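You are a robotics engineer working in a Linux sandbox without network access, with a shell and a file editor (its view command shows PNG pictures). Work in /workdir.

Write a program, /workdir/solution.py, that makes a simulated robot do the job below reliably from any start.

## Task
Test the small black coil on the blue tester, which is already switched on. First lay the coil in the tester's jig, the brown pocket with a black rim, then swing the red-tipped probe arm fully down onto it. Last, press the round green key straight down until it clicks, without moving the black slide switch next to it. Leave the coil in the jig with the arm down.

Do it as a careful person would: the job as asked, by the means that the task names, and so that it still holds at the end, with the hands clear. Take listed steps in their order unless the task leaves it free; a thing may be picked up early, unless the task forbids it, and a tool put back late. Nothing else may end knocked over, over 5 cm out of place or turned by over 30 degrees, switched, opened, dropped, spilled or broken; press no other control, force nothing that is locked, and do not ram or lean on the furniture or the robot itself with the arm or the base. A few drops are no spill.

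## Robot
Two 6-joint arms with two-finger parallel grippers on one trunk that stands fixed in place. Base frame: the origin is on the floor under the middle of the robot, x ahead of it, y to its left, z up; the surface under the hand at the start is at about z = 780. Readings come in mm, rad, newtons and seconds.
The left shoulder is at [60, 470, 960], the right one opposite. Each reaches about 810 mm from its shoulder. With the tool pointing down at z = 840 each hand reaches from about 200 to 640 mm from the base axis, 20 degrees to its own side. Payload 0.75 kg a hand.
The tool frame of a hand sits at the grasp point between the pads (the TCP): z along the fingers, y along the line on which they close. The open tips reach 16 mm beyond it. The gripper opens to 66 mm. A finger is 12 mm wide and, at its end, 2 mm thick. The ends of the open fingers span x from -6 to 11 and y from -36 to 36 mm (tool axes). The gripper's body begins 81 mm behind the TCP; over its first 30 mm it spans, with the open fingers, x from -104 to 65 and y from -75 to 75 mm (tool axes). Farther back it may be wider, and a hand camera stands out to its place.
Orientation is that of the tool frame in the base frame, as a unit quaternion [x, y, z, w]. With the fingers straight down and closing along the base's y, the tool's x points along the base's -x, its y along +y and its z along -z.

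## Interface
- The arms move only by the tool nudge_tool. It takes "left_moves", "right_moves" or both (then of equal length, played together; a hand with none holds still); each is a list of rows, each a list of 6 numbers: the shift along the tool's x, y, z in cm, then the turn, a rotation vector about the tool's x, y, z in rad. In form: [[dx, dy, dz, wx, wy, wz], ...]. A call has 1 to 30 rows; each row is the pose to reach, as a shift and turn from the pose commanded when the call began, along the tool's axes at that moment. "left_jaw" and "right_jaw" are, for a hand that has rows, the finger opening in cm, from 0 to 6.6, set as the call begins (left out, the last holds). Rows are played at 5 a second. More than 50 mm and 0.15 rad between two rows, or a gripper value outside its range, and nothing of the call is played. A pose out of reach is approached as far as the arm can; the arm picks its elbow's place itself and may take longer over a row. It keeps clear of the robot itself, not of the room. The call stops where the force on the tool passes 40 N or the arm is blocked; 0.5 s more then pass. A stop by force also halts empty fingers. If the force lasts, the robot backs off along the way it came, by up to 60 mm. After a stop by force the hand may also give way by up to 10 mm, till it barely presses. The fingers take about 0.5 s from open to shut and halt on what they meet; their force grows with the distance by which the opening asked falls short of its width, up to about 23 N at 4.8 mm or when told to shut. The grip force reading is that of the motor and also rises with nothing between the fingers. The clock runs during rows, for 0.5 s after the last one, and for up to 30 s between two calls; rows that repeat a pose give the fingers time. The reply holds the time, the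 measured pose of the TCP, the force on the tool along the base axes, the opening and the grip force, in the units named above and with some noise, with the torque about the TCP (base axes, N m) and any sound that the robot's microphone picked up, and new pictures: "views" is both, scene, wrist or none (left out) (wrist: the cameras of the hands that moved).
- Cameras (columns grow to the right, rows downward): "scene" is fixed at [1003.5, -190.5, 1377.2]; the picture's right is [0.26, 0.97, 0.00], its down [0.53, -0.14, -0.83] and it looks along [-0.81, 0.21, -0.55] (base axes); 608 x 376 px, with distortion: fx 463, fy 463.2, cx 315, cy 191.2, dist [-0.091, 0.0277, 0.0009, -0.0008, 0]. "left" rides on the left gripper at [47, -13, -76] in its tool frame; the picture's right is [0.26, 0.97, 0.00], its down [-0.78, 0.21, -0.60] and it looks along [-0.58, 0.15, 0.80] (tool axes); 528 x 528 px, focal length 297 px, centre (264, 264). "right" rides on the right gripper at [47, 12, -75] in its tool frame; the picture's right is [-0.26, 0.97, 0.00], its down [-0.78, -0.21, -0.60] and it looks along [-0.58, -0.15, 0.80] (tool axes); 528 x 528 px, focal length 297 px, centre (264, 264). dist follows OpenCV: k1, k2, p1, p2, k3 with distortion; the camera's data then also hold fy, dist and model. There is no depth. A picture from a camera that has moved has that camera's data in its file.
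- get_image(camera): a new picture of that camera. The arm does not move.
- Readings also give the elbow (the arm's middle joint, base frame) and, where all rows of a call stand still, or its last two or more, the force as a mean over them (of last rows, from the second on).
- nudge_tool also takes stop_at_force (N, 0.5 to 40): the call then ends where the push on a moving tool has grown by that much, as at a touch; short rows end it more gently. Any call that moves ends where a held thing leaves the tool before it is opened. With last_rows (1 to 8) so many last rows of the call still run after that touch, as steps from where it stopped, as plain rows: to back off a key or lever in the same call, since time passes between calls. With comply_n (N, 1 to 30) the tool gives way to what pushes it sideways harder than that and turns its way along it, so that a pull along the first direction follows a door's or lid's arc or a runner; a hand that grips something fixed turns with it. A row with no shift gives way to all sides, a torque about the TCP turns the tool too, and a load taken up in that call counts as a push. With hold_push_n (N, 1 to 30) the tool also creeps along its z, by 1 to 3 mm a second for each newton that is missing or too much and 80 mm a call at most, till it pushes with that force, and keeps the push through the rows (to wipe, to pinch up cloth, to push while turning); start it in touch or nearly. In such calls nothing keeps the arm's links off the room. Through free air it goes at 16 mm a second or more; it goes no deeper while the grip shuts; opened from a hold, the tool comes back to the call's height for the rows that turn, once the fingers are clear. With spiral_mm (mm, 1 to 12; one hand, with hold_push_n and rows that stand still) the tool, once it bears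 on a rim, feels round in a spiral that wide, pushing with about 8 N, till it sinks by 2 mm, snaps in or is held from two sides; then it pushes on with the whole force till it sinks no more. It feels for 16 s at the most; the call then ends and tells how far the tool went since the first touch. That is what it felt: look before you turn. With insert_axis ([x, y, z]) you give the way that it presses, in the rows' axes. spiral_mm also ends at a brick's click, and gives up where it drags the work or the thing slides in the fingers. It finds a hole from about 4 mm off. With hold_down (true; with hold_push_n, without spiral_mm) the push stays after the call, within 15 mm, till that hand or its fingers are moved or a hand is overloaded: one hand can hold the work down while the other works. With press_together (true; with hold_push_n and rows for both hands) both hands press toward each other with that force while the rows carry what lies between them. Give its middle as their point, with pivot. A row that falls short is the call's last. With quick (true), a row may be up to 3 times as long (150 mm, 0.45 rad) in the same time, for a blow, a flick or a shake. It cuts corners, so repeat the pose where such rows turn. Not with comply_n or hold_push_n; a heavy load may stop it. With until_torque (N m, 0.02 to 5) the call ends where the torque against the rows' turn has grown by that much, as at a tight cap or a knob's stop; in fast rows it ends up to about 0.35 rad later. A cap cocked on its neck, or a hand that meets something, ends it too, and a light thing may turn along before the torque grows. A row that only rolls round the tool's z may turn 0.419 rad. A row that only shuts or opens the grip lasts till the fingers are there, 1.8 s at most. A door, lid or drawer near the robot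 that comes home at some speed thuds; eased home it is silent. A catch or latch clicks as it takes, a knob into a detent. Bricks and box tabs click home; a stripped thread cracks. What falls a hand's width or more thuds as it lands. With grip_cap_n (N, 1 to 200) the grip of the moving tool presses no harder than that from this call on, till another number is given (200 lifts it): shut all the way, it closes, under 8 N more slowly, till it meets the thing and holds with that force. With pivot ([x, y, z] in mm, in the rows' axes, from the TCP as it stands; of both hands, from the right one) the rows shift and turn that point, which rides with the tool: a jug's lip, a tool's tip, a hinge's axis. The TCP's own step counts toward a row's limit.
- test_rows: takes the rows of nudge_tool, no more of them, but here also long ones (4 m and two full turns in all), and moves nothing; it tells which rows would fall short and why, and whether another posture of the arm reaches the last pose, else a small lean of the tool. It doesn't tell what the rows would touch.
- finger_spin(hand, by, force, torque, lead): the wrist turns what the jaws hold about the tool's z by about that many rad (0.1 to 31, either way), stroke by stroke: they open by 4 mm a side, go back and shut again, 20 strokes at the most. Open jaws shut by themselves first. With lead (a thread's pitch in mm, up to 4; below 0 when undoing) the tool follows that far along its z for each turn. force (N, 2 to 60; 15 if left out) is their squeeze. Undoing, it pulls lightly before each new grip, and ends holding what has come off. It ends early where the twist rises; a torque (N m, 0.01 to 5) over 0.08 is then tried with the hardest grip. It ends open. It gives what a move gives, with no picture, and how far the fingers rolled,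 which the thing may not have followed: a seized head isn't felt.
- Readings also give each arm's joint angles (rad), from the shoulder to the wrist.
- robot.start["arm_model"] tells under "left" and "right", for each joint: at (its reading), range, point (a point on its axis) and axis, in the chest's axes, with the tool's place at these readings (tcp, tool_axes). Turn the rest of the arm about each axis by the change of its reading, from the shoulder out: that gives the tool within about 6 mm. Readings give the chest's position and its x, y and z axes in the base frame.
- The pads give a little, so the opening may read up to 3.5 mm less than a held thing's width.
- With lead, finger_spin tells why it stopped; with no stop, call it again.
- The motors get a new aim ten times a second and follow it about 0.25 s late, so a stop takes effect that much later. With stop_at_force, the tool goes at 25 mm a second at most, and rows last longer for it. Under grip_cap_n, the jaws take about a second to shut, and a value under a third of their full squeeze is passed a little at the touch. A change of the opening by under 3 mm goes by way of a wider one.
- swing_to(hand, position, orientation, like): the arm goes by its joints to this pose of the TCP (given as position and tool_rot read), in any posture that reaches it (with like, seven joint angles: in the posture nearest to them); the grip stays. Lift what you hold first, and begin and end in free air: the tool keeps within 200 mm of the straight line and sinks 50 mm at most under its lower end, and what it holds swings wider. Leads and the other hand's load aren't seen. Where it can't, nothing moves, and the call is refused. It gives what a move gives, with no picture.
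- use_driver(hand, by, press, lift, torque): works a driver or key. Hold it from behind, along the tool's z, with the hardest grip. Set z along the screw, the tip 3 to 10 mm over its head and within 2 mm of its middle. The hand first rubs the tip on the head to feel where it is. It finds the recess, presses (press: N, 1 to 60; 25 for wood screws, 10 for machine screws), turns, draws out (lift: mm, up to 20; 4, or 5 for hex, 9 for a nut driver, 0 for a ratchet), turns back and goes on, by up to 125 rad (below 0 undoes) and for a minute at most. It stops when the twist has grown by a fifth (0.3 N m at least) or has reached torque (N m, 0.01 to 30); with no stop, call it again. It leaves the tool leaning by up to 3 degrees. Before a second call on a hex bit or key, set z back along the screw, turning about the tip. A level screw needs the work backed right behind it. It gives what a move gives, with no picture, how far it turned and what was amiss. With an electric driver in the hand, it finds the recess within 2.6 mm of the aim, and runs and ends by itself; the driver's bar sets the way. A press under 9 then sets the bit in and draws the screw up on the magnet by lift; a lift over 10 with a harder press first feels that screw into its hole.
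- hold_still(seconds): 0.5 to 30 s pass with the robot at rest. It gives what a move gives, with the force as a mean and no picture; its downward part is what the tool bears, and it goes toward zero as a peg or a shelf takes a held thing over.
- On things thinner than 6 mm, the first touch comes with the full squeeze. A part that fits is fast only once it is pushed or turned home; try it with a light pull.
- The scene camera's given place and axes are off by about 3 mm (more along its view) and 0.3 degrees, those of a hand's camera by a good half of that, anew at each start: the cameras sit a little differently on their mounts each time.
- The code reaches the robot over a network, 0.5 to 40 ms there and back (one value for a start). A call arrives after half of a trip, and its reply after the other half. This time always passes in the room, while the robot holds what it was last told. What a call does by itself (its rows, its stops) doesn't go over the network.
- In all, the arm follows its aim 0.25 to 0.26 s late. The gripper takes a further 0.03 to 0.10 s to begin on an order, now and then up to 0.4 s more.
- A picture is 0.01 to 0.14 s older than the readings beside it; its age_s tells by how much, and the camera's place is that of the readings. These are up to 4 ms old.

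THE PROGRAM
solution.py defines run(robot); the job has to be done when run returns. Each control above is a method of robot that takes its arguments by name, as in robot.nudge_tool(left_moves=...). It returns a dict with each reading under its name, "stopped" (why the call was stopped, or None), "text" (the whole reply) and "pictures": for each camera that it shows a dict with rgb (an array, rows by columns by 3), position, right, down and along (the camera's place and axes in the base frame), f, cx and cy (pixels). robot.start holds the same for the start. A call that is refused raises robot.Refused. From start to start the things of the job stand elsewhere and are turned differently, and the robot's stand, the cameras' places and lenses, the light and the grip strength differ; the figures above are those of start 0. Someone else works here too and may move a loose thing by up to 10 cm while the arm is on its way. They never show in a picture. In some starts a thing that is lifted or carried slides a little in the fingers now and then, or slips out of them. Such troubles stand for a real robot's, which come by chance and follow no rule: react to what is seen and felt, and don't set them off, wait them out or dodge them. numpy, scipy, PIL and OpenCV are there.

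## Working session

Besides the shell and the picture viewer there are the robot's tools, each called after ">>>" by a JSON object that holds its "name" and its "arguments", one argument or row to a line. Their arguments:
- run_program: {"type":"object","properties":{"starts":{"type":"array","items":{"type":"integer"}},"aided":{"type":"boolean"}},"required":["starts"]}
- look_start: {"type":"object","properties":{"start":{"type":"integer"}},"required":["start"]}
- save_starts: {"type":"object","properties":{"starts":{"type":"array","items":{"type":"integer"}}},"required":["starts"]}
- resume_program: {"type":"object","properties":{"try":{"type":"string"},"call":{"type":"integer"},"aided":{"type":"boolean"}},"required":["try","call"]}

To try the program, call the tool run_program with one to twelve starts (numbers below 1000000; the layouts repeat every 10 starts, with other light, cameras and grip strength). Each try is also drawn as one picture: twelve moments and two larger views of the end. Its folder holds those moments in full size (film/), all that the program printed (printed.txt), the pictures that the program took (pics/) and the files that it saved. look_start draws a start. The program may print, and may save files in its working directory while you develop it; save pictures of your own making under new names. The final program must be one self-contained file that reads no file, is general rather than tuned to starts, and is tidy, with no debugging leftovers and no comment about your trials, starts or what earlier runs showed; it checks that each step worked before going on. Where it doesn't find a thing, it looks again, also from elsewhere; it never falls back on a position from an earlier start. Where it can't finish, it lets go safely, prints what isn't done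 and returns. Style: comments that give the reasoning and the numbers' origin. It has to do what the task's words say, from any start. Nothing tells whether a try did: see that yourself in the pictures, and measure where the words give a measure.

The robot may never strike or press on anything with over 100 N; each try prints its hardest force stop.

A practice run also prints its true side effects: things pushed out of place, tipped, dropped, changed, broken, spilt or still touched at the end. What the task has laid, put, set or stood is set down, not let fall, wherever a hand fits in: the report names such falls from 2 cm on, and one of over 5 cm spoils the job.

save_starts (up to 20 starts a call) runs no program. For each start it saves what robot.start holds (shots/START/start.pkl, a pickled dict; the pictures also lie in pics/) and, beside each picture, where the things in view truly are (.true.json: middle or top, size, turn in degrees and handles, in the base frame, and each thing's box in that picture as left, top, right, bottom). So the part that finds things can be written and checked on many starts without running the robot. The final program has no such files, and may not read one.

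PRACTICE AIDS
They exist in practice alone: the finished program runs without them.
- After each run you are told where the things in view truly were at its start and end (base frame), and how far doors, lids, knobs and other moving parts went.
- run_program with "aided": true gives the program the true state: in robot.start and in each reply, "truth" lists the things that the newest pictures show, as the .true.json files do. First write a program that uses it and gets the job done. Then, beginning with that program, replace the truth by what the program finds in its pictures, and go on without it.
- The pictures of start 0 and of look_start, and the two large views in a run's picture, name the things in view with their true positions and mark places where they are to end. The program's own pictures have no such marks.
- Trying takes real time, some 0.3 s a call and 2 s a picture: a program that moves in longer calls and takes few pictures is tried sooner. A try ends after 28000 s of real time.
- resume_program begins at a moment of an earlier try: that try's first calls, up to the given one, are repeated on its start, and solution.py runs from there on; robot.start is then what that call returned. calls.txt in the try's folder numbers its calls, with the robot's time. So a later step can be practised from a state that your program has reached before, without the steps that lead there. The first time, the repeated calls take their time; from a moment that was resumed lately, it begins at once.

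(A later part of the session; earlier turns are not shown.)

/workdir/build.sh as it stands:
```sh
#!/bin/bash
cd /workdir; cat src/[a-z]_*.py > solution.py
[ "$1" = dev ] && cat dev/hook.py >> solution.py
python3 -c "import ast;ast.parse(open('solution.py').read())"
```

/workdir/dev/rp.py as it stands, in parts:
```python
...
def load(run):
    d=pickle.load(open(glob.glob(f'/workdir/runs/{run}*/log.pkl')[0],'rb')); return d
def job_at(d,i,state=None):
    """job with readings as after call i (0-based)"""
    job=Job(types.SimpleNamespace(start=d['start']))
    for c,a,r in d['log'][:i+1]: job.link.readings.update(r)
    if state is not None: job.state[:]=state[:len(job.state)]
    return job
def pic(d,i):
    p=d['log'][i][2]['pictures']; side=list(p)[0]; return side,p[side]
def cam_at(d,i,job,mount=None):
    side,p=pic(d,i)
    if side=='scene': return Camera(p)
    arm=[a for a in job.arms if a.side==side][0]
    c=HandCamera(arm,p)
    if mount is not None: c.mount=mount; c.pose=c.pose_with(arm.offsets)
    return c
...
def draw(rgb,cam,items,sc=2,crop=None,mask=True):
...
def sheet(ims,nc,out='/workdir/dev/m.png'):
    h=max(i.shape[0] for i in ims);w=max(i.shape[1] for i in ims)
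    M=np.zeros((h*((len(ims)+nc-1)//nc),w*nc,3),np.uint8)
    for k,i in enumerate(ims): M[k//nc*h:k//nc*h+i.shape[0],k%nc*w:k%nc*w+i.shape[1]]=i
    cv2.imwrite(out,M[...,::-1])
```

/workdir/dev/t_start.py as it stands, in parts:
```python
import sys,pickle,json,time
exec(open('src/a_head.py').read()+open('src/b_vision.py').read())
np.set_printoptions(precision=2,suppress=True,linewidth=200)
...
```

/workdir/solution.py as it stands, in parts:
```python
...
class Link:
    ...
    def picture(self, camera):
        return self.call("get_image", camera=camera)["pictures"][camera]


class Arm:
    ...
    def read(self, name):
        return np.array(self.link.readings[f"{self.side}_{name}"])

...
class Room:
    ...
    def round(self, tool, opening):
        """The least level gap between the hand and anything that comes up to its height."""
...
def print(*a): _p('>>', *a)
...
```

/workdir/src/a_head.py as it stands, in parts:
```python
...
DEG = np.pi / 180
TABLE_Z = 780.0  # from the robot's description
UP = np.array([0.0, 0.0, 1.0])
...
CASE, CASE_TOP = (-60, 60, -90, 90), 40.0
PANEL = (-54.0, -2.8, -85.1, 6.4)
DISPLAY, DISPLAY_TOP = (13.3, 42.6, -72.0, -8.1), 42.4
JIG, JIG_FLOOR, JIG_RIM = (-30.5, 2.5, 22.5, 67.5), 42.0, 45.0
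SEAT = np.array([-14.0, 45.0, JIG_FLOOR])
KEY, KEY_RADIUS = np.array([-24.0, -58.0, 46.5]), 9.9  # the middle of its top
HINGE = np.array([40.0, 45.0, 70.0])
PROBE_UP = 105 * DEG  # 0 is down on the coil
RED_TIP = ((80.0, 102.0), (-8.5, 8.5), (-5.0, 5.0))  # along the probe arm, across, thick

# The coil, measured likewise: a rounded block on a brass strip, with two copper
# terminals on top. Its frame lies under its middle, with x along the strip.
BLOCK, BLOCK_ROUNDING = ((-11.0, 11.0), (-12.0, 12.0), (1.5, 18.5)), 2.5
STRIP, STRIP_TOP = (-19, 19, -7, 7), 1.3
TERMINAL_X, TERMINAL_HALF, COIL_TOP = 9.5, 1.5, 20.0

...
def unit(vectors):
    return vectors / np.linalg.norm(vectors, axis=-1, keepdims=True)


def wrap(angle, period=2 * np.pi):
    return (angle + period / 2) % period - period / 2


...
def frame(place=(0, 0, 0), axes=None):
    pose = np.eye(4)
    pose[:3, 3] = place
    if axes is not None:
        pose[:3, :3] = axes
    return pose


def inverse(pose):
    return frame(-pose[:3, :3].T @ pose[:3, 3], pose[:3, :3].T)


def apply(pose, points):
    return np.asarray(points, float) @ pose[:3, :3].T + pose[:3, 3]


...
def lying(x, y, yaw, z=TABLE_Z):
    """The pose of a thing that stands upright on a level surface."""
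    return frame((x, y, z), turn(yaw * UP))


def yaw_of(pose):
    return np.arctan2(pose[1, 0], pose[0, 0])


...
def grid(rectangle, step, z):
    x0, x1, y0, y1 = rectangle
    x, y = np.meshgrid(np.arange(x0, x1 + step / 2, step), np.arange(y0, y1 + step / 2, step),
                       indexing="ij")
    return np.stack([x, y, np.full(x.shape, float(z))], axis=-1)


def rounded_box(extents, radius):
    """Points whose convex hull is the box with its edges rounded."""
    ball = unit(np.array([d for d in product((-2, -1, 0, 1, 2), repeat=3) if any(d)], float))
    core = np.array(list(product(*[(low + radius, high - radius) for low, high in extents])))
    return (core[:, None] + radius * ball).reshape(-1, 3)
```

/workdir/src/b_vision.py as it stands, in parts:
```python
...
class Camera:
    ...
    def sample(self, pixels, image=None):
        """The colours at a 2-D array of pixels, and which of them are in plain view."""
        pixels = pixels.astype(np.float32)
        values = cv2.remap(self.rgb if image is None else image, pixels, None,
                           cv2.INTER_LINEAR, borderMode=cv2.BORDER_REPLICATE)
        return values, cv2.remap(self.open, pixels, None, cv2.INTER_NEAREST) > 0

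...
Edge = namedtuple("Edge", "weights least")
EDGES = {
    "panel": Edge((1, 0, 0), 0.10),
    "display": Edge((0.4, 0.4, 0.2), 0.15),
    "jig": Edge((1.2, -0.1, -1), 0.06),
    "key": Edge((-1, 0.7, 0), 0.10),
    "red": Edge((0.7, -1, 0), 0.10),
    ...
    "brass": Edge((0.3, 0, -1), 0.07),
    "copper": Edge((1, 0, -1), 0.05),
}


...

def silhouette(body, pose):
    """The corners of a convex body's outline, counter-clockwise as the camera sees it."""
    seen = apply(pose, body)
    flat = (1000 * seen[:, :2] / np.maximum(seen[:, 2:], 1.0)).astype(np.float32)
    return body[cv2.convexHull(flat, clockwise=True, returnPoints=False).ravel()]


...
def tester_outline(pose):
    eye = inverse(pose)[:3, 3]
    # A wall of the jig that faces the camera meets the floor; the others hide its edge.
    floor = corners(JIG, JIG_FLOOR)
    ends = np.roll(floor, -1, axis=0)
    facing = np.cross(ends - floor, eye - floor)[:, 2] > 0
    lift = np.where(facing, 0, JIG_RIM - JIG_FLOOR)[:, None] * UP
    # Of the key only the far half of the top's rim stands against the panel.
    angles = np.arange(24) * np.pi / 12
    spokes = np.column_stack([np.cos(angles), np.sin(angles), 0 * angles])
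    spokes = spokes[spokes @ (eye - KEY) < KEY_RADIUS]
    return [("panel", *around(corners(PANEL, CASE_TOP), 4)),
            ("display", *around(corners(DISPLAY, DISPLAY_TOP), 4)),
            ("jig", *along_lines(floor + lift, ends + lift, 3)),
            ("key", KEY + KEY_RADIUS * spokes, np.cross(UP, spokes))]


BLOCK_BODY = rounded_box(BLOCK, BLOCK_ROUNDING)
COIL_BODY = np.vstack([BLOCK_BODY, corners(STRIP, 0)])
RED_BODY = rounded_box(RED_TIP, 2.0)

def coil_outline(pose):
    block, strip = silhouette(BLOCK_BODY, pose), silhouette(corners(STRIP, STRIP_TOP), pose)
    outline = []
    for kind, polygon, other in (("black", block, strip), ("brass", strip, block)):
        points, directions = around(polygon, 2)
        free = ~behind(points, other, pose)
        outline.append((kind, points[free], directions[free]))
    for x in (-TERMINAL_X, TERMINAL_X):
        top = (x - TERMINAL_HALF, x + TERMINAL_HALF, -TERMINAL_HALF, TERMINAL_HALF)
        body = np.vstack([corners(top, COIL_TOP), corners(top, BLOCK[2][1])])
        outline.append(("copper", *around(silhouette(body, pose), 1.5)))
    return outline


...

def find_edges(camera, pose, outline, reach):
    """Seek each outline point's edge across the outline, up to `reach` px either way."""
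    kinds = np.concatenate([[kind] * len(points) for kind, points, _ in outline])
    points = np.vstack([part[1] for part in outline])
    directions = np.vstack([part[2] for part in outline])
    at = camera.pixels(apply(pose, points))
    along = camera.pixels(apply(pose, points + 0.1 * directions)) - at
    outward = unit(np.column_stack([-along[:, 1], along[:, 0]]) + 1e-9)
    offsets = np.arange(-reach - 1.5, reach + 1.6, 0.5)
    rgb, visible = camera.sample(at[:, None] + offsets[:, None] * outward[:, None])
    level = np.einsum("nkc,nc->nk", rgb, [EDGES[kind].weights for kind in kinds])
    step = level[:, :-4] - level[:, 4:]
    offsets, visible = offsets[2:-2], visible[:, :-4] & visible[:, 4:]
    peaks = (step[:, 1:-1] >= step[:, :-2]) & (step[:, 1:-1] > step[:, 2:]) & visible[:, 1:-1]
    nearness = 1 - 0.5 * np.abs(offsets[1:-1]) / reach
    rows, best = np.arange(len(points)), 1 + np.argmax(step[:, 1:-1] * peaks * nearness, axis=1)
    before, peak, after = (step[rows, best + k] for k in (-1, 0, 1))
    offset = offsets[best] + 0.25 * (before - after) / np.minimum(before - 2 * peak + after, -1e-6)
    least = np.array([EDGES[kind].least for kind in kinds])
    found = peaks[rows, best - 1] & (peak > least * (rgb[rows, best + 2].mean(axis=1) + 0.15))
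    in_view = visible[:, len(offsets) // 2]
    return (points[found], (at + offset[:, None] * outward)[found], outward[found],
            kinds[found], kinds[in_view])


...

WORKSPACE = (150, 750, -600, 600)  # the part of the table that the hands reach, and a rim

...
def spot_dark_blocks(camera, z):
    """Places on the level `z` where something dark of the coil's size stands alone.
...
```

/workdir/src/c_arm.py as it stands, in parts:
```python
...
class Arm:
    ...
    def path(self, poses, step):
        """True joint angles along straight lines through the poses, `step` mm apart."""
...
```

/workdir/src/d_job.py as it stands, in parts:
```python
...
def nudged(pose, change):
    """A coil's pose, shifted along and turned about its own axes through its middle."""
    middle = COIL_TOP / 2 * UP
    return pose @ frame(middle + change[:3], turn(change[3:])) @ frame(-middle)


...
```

View /workdir/runs/007_start1/film.png

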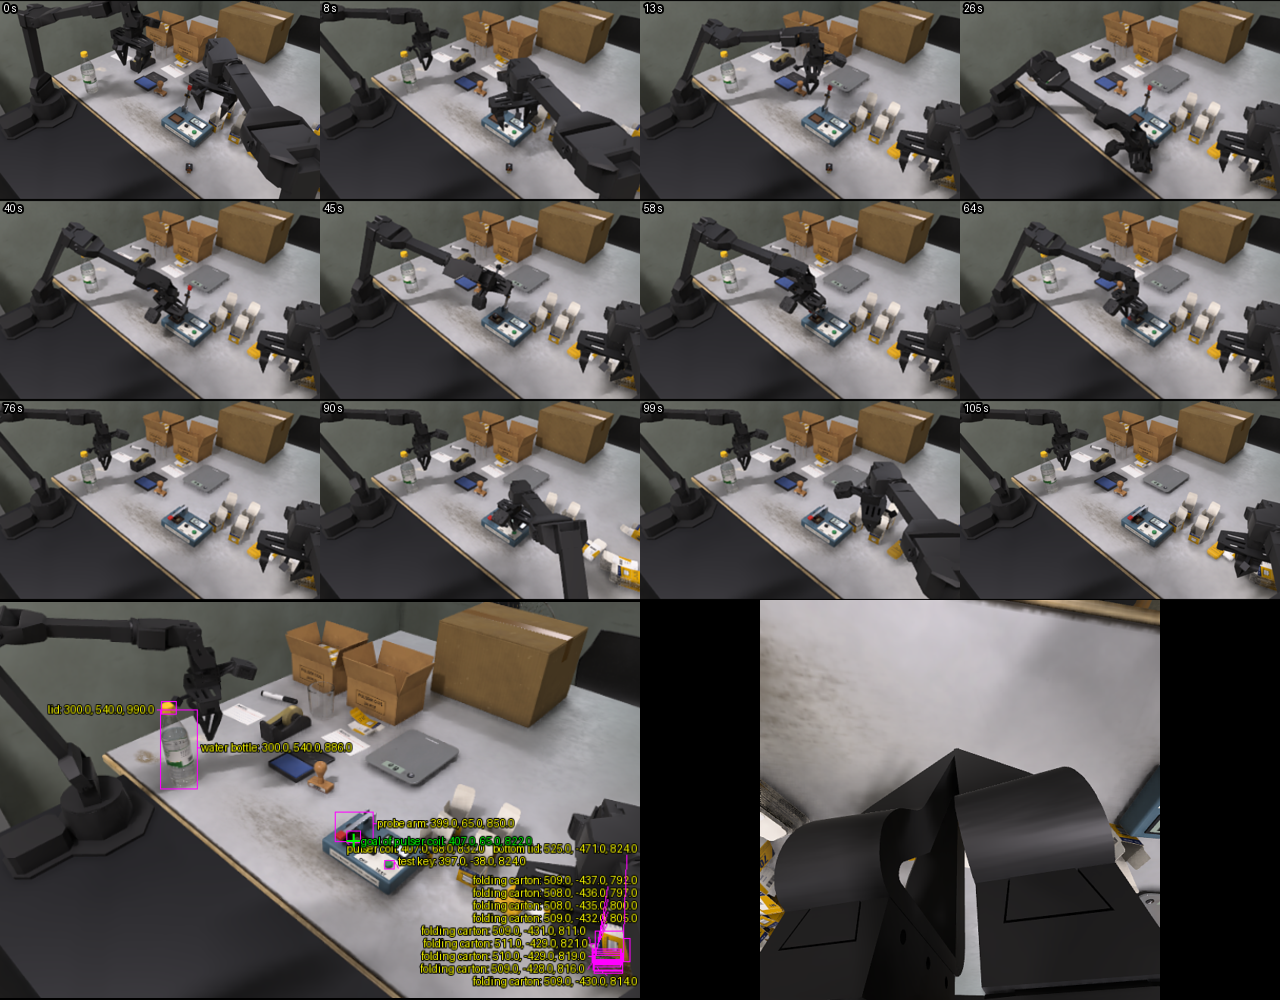

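```bash
cd /workdir && mkdir -p old && cp -r src old/src_draft && cp solution.py old/solution_draft.py && python3 - <<'EOF'
import re
p='src/a_head.py'; s=open(p).read()
s=s.replace("PANEL = (-54.0, -2.8, -85.1, 6.4)","PANEL = (-53.4, -2.9, -83.7, 7.0)")
s=s.replace("DISPLAY, DISPLAY_TOP = (13.3, 42.6, -72.0, -8.1), 42.4","DISPLAY, DISPLAY_TOP = (13.0, 41.4, -69.8, -7.1), 42.8")
s=s.replace("np.array([-24.0, -58.0, 46.5]), 9.9","np.array([-24.0, -58.0, 46.0]), 8.8")
s=s.replace("RED_TIP = ((80.0, 102.0), (-8.5, 8.5), (-5.0, 5.0))","RED_TIP = ((80.5, 100.2), (-9.0, 9.0), (-5.0, 5.0))")
s=s.replace('''# The coil, measured likewise: a rounded block on a brass strip, with two copper
# terminals on top. Its frame lies under its middle, with x along the strip.
BLOCK, BLOCK_ROUNDING = ((-11.0, 11.0), (-12.0, 12.0), (1.5, 18.5)), 2.5
STRIP, STRIP_TOP = (-19, 19, -7, 7), 1.3
TERMINAL_X, TERMINAL_HALF, COIL_TOP = 9.5, 1.5, 20.0''','''# The coil, measured likewise: a rounded block on a brass strip, with a grey core between
# two copper terminals on top. Its frame lies under its middle, with x along the strip.
BLOCK, ROUNDING = ((-11.35, 11.35), (-12.0, 12.0), (0.5, 18.5)), 3.0
STRIP, STRIP_TOP = (-19.0, 19.0, -6.8, 6.8), 1.2
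TERMINAL_X, TERMINAL_HALF, CORE_RADIUS, COIL_TOP = 9.6, 1.5, 3.3, 20.0''')
open(p,'w').write(s)

p='src/b_vision.py'; s=open(p).read()
s=s.replace('''    "copper": Edge((1, 0, -1), 0.05),
''','''    "copper": Edge((1, 0, -1), 0.05),
    "core": Edge((0.4, 0.4, 0.2), 0.06),
''')
s=s.replace('''def silhouette(body, pose):''','''def spokes(count):
    angles = np.arange(count) * 2 * np.pi / count
    return np.column_stack([np.cos(angles), np.sin(angles), np.zeros(count)])


def silhouette(body, pose):''')
s=s.replace('''    angles = np.arange(24) * np.pi / 12
    spokes = np.column_stack([np.cos(angles), np.sin(angles), 0 * angles])
    spokes = spokes[spokes @ (eye - KEY) < KEY_RADIUS]
''','''    far = spokes(24)[spokes(24) @ (eye - KEY) < KEY_RADIUS]
''').replace('''("key", KEY + KEY_RADIUS * spokes, np.cross(UP, spokes))''','''("key", KEY + KEY_RADIUS * far, np.cross(UP, far))''')
s=s.replace("rounded_box(BLOCK, BLOCK_ROUNDING)","rounded_box(BLOCK, ROUNDING)").replace("rounded_box(RED_TIP, 2.0)","rounded_box(RED_TIP, ROUNDING)")
s=s.replace('''    outline = []
    for kind, polygon, other''','''    outline = [("core", COIL_TOP * UP + CORE_RADIUS * spokes(12), np.cross(UP, spokes(12)))]
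    for kind, polygon, other''')
a=s.index("def find_edges("); b=s.index("WORKSPACE = ")
s=s[:a]+'''class Trace:
    """An outline as it falls in a picture."""

    def __init__(self, camera, pose, outline):
        parts = outline(pose)
        self.camera = camera
        self.kinds = np.concatenate([[kind] * len(points) for kind, points, _ in parts])
        self.points = np.vstack([part[1] for part in parts])
        directions = np.vstack([part[2] for part in parts])
        self.at = camera.pixels(apply(pose, self.points))
        along = camera.pixels(apply(pose, self.points + 0.1 * directions)) - self.at
        self.outward = unit(np.column_stack([-along[:, 1], along[:, 0]]) + 1e-9)

    def steps(self, shifts, width):
        """The step across each point after each of its shifts, in units of its least one."""
        middle, across = self.at[:, None] + shifts, width / 2 * self.outward[:, None]
        inner, inner_open = self.camera.sample(middle - across)
        outer, outer_open = self.camera.sample(middle + across)
        weights = [np.divide(*EDGES[kind]) for kind in self.kinds]
        step = np.einsum("nkc,nc->nk", inner - outer, weights)
        return step, (inner + outer).mean(axis=-1) / 2 + 0.15, inner_open & outer_open

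    def best_shift(self, reach):
        """The shift of the whole, up to `reach` px, that meets most edges, and its score."""
        spacing = max(1.0, reach / 16)
        shifts = grid((-reach, reach, -reach, reach), spacing, 0)[..., :2].reshape(-1, 2)
        step, light, visible = self.steps(shifts, 3 + spacing)
        scores = (np.clip(step / light, 0, 2) * visible).sum(axis=0)
        return shifts[scores.argmax()], scores.max() / len(self.points)

    def edges(self, reach):
        """Seek each point's edge up to `reach` px to either side.

        Gives the edges' pixels, which of them were found, and which points are in view.
        """
        offsets = np.arange(-reach - 0.5, reach + 0.6, 0.5)
        step, light, visible = self.steps(offsets[:, None] * self.outward[:, None], 2)
        middle = step[:, 1:-1]
        peaks = (middle >= step[:, :-2]) & (middle > step[:, 2:]) & visible[:, 1:-1]
        nearness = 1 - 0.5 * np.abs(offsets[1:-1]) / reach
        rows, best = np.arange(len(step)), 1 + np.argmax(middle * peaks * nearness, axis=1)
        before, peak, after = (step[rows, best + k] for k in (-1, 0, 1))
        vertex = 0.25 * (before - after) / np.minimum(before - 2 * peak + after, -1e-6)
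        return (self.at + (offsets[best] + vertex)[:, None] * self.outward,
                peaks[rows, best - 1] & (peak > light[rows, best]), visible[:, len(offsets) // 2])


def solve(misses, guess, mean, cov, scale):
    """Gauss-Newton on pixel misses and a Gaussian prior; misses beyond `scale` fade out."""
    state, prior = guess.copy(), np.linalg.inv(cov)
    probes = np.diag(1e-2 * np.sqrt(np.diag(cov)))
    for _ in range(3):
        miss = misses(state)
        slopes = np.column_stack([(misses(state + d) - miss) / d.sum() for d in probes])
        weighted = slopes.T / (1 + (miss / scale) ** 2) / max(scale, 1.0) ** 2
        information = weighted @ slopes + prior
        state -= np.linalg.solve(information, weighted @ miss + prior @ (state - mean))
    return state, np.linalg.inv(information)


# `matched` counts the outline points that end within 1.2 px of an edge, and `share`
# gives their part of those in view, for each kind of edge.
Fit = namedtuple("Fit", "state cov matched share")


def refine(camera, placing, outline, mean, cov, guess, reach):
    """Draw an outline that is within `reach` px of its edges onto them."""
    # Blur and glare shift all edges in or out by some 0.4 px. That is fitted too, as
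    # the last unknown, so that it does not pass for a change of distance.
    state, mean, cov = np.append(guess, 0.0), np.append(mean, 0.0), np.pad(cov, (0, 1))
    cov[-1, -1] = 0.4 ** 2
    for span in (reach, reach * 0.7, reach / 2, reach / 4, 0):
        span = max(2, round(span))
        trace = Trace(camera, placing(state[:-1]), outline)
        edges, found, in_view = trace.edges(span)

        def misses(s):
            pixels = camera.pixels(apply(placing(s[:-1]), trace.points))
            return ((pixels - edges) * trace.outward).sum(axis=1)[found] + s[-1]

        state, fitted_cov = solve(misses, state, mean, cov, span / 3)
    matched = trace.kinds[found][np.abs(misses(state)) < 1.2]
    share = {kind: np.sum(matched == kind) / max(np.sum(trace.kinds[in_view] == kind), 6)
             for kind in EDGES}
    return Fit(state[:-1], fitted_cov[:-1, :-1], len(matched), share)


def fit_outline(camera, placing, outline, mean, cov, reach, guesses=None):
    """Fit a state to a picture; `placing(state)` is the thing's pose in the camera's frame.

    Each guess is first shifted in the picture by up to `reach` mm, since edges alone
    would lock on their neighbours; the two that do best are refined.
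    """
    starts = []
    for guess in [mean] if guesses is None else guesses:
        pose = placing(guess)
        trace = Trace(camera, pose, outline)
        px_per_mm = camera.focal[0] / max(apply(pose, trace.points)[:, 2].mean(), 60)
        starts.append((*trace.best_shift(reach * px_per_mm), guess, trace, px_per_mm))
    fits = []
    for shift, _, guess, trace, px_per_mm in sorted(starts, key=lambda start: -start[1])[:2]:

        def misses(s):
            return (camera.pixels(apply(placing(s), trace.points)) - trace.at - shift).ravel()

        shifted = solve(misses, guess, guess, cov, 10)[0]
        fits.append(refine(camera, placing, outline, mean, cov, shifted, max(4, 3 * px_per_mm)))
    return max(fits, key=lambda fit: sum(fit.share.values()))


'''+s[b:]
open(p,'w').write(s)
EOF
./build.sh dev && python3 - <<'EOF'
exec(open('/workdir/dev/rp.py').read())
d=load('007_start1')
for c,a,r in d['log']:
    if 'heard' in r['text']: print({k:v for k,v in r.items() if k not in('pictures','truth')}); break
for c,a,r in d['log']:
    if c=='get_image' and r.get('truth'): print([ (t['name']) for t in r['truth']]); print([t for t in r['truth'] if t['name'] in('pulser coil','probe arm','coil tester')]); break
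print(d['start'].keys())
EOF
```

```text
{'stopped': None, 'text': "t: 62.2\nleft_position: [364.7, 61.1, 862.1]\nleft_tool_rot: [0.999, -0.021, 0.029, 0.02]\nleft_ft_force: [-11.9, 16.5, 6.6]\nleft_torque: [-0.12, -0.31, -0.01]\nleft_gripper_width: 17.8\nleft_grasp_force: 7.4\nleft_joint angles: [0.941, 0.6, 0.0, 1.356, -0.026, 1.119, -2.234]\nleft_elbow: [189.0, 293.8, 1174.0]\nright_position: [296.0, -368.7, 999.5]\nright_tool_rot: [-0.165, 0.986, 0.032, 0.007]\nright_ft_force: [2.0, 1.3, -1.3]\nright_torque: [-0.02, -0.04, 0.0]\nright_gripper_width: 66.0\nright_grasp_force: 0.0\nright_joint angles: [0.358, -0.333, 0.0, 2.119, 0.063, 1.332, 0.012]\nright_elbow: [21.0, -484.9, 1263.0]\nleft joints allow a turn about the tool's z of: [0.698, -5.236]\nchest position: [-0.2, 0.1, 960.0]\nchest axes: [[1.0, 0.0, 0.0001], [0.0, 1.0, -0.0001], [-0.0001, 0.0001, 1.0]]\nheard: thud", 't': 62.2, 'left_position': [364.7, 61.1, 862.1], 'left_tool_rot': [0.999, -0.021, 0.029, 0.02], 'left_ft_force': [-11.9, 16.5, 6.6], 'left_torque': [-0.12, -0.31, -0.01], 'left_gripper_width': 17.8, 'left_grasp_force': 7.4, 'left_joint angles': [0.941, 0.6, 0.0, 1.356, -0.026, 1.119, -2.234], 'left_elbow': [189.0, 293.8, 1174.0], 'right_position': [296.0, -368.7, 999.5], 'right_tool_rot': [-0.165, 0.986, 0.032, 0.007], 'right_ft_force': [2.0, 1.3, -1.3], 'right_torque': [-0.02, -0.04, 0.0], 'right_gripper_width': 66.0, 'right_grasp_force': 0.0, 'right_joint angles': [0.358, -0.333, 0.0, 2.119, 0.063, 1.332, 0.012], 'right_elbow': [21.0, -484.9, 1263.0], "left joints allow a turn about the tool's z of": [0.698, -5.236], 'chest position': [-0.2, 0.1, 960.0], 'chest axes': [[1.0, 0.0, 0.0001], [0.0, 1.0, -0.0001], [-0.0001, 0.0001, 1.0]], 'heard': 'thud'}
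['pulser coil', 'tester jig', 'probe arm', 'test key', 'tester switch', 'label-side dust flap', 'far-side dust flap', 'lid tuck', 'label-side dust flap', 'lid tuck', 'carton lid', 'carton lid', 'far-side dust flap', 'coil tester', 'open carton', 'open carton']
[{'name': 'pulser coil', 'centre': [277.0, -114.0, 790.0], 'size': [38.0, 24.0, 20.0], 'yaw': 38.0, 'tilt': 0, 'foot_top_z': [780.0, 800.0]}, {'name': 'probe arm', 'centre': [476.0, 65.0, 910.0], 'handles': [[484.0, 65.0, 937.0]], 'moves': 'turns', 'axis': [0.0, 1.0, 0.0], 'pivot': [461.0, 65.0, 850.0], 'now': 105.0, 'shut_open': [0.0, 105.0]}, {'name': 'coil tester', 'centre': [421.0, 20.0, 818.0], 'size': [180.0, 120.0, 76.0], 'yaw': -90.0, 'tilt': 0, 'foot_top_z': [780.0, 856.0]}]
dict_keys(['stopped', 'text', 't', 'left_position', 'left_tool_rot', 'left_ft_force', 'left_torque', 'left_gripper_width', 'left_grasp_force', 'left_joint angles', 'left_elbow', 'right_position', 'right_tool_rot', 'right_ft_force', 'right_torque', 'right_gripper_width', 'right_grasp_force', 'right_joint angles', 'right_elbow', 'chest position', 'chest axes', 'truth', 'pictures', 'arm_model'])
```

```bash
cd /workdir && nproc && cat > dev/views.py <<'EOF'
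# iterate over logged hand pictures with state and truth
exec(open('/workdir/dev/rp.py').read())
import os
def views(run):
    d=load(run); state=np.zeros(15); mounts={}; truth={}
    for t in d['start'].get('truth',[]): truth[t['name']]=t
    job=job_at(d,-1)
    for i,(c,args,r) in enumerate(d['log']):
        job.link.readings.update(r)
        fresh={t['name']:t for t in r.get('truth',[])}; truth.update(fresh)
        ns=[(t,n) for k,t,n in d['notes'] if k==i]
        before=state.copy()
        for t,n in ns:
            if t=='tester' and n['share']['panel']>.7: state=n['state'][:15]
            if t=='coil' and n['share']['black']>.85 and n['share']['copper']>.7: state=n['state'][:15]
        if c!='get_image' or args['camera']=='scene' or not ns: continue
        job.state[:]=state
        cam=cam_at(d,i,job,ns[-1][1]['mount'])
        yield types.SimpleNamespace(run=run,i=i,job=job,cam=cam,notes=ns,truth=dict(truth),rgb=pic(d,i)[1]['rgb'],before=before,tags=[t for t,n in ns])
RUNS=[os.path.basename(os.path.dirname(p)) for p in sorted(glob.glob('/workdir/runs/00[567]*/log.pkl'))]
def fmt(fit): return ' '.join(f"{k[:3]} {v:.2f}" for k,v in fit.share.items() if v or k in())
EOF
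cat > dev/t_coil.py <<'EOF'
exec(open('/workdir/dev/views.py').read())
from multiprocessing import Pool
def work(run):
    out=[]
    for v in views(run):
        if 'held' in v.tags or 'probe' in v.tags or 'jig' in v.tags: continue
        cam=v.cam; T=v.truth['pulser coil']
        for sc,pt in spot_dark_blocks(cam,TABLE_Z)[:4]:
            pose=lying(*pt[:2],0); t0=time.time()
            fit=fit_outline(cam,lambda s: inverse(cam.pose)@nudged(pose,s),coil_outline,np.zeros(6),np.diag([15,15,2,2*DEG,2*DEG,3])**2,15,[np.array([0,0,0,0,0,y]) for y in np.arange(12)*15*DEG])
            P=nudged(pose,fit.state); e=P[:2,3]-T['centre'][:2]; ey=wrap(yaw_of(P)-T['yaw']*DEG,np.pi)/DEG
            out.append((run,v.i+1,np.linalg.norm(pt[:2]-T['centre'][:2]),np.linalg.norm(cam.pose[:3,3]-P[:3,3]),e,ey,fit.share,time.time()-t0,sc))
    return out
with Pool(4) as p: R=sum(p.map(work,RUNS),[])
pickle.dump(R,open('/workdir/dev/tc.pkl','wb'))
f=lambda r: f"{r[0][4:]}:{r[1]} d{r[3]:.0f} e{r[4].round(1)} y{r[5]:.0f} "+' '.join(f"{r[6][k]:.2f}" for k in('black','brass','copper','core'))+f" t{r[7]:.2f} s{r[8]:.2f}"
m=lambda r:(r[6]['black']*2+r[6]['brass']+r[6]['copper']+r[6]['core'])/5
pos=sorted([r for r in R if r[2]<22],key=m); neg=sorted([r for r in R if r[2]>=22],key=lambda r:-m(r))
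print(len(pos),len(neg))
for r in pos[:16]: print('+',f"{m(r):.2f}",f(r))
for r in neg[:10]: print('-',f"{m(r):.2f}",f(r))
print('yaw err',np.percentile([abs(r[5]) for r in pos],[50,90,100]))
EOF
OMP_NUM_THREADS=1 python3 dev/t_coil.py
```

```text
2
133 793
+ 0.20 start5:40 d120 e[5.  4.1] y44 0.14 0.21 0.25 0.25 t0.19 s0.24
+ 0.25 start8:12 d144 e[ 10.3 -11.3] y29 0.15 0.00 0.55 0.42 t0.20 s0.37
+ 0.41 start0:5 d370 e[10.2 -8.9] y-4 0.62 0.20 0.50 0.12 t0.08 s0.41
+ 0.65 start2:72 d342 e[0.7 7.1] y-0 0.62 0.07 0.95 1.00 t0.22 s0.51
+ 0.67 start2:115 d341 e[0.4 7.3] y-1 0.63 0.07 1.00 1.00 t0.18 s0.51
+ 0.69 start9:37 d144 e[5.6 3.2] y-2 0.82 0.04 0.75 1.00 t0.08 s0.42
+ 0.73 start5:55 d107 e[-3.4  3.8] y-1 0.93 0.08 0.70 1.00 t0.17 s0.60
+ 0.75 start5:52 d126 e[-3.2  3.4] y-0 0.91 0.35 0.60 1.00 t0.17 s0.61
+ 0.79 start5:50 d172 e[-3.4  2.6] y-1 0.78 0.39 1.00 1.00 t0.14 s0.71
+ 0.81 start4:64 d110 e[ 8.6 -6.8] y0 0.91 0.31 0.90 1.00 t0.21 s0.41
+ 0.81 start4:62 d132 e[ 8.1 -6.2] y0 0.87 0.42 0.90 1.00 t0.20 s0.53
+ 0.82 start9:50 d324 e[-1.  -0.4] y-1 0.91 0.36 0.90 1.00 t0.10 s0.77
+ 0.82 start2:38 d129 e[2.7 3. ] y-0 0.96 0.20 1.00 1.00 t0.09 s0.79
+ 0.83 start4:58 d174 e[ 7.9 -6.4] y1 0.80 0.54 1.00 1.00 t0.18 s0.76
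+ 0.83 start0:16 d110 e[ 6.1 -8.5] y-0 0.89 0.60 0.80 1.00 t0.26 s0.77
+ 0.84 start7:41 d127 e[ 6.6 -0.8] y1 0.96 0.40 0.90 1.00 t0.21 s0.69
- 1.01 start0:43 d357 e[-14.9  18.4] y-4 1.02 0.93 1.05 1.00 t0.26 s0.66
- 1.00 start0:48 d360 e[-15.1  18.3] y-4 1.00 1.00 1.00 1.00 t0.28 s0.70
- 1.00 start0:53 d360 e[-15.   18.4] y-4 1.00 1.00 1.00 1.00 t0.17 s0.74
- 0.99 start0:58 d360 e[-15.   18.2] y-4 0.98 1.00 1.00 1.00 t0.17 s0.70
- 0.81 start4:64 d110 e[ 8.5 -6.8] y0 0.93 0.27 0.90 1.00 t0.21 s0.40
- 0.68 start8:109 d440 e[193.9  28.8] y4 0.76 0.56 1.00 0.33 t0.07 s0.55
- 0.60 start7:108 d554 e[ 225.2 -110.4] y-47 0.43 0.73 0.40 1.00 t0.05 s0.31
- 0.59 start0:58 d458 e[285.9 -37.1] y72 0.73 0.73 0.00 0.75 t0.11 s0.35
- 0.58 start9:64 d549 e[334.7  20.3] y-39 0.69 0.53 0.10 0.92 t0.05 s0.29
- 0.58 start2:110 d720 e[420.9 -73.6] y83 0.73 0.56 0.45 0.42 t0.08 s0.39
yaw err [ 0.4   1.17 43.79]
```

```bash
cd /workdir && cat > dev/t_show.py <<'EOF'
exec(open('/workdir/dev/views.py').read())
want=[a.split(':') for a in sys.argv[1:]]; ims=[]
for run in sorted({w[0] for w in want}):
  for v in views(run):
    if [run,str(v.i+1)] not in [w[:2] for w in want]: continue
    cam=v.cam; items=[]
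    for sc,pt in spot_dark_blocks(cam,TABLE_Z)[:4]:
        pose=lying(*pt[:2],0)
        fit=fit_outline(cam,lambda s: inverse(cam.pose)@nudged(pose,s),coil_outline,np.zeros(6),np.diag([15,15,2,2*DEG,2*DEG,3])**2,15,[np.array([0,0,0,0,0,y]) for y in np.arange(12)*15*DEG])
        items.append((nudged(pose,fit.state),coil_outline))
    im=draw(v.rgb,cam,items,1); cv2.putText(im,f'{run}:{v.i+1}',(5,20),0,.7,(255,255,0),2); ims.append(im)
sheet(ims,3)
EOF
python3 dev/t_show.py 007_start5:40 007_start8:12 005_start0:5 006_start0:5 007_start2:72 007_start9:37 007_start8:109
```

```text
(no output)
```

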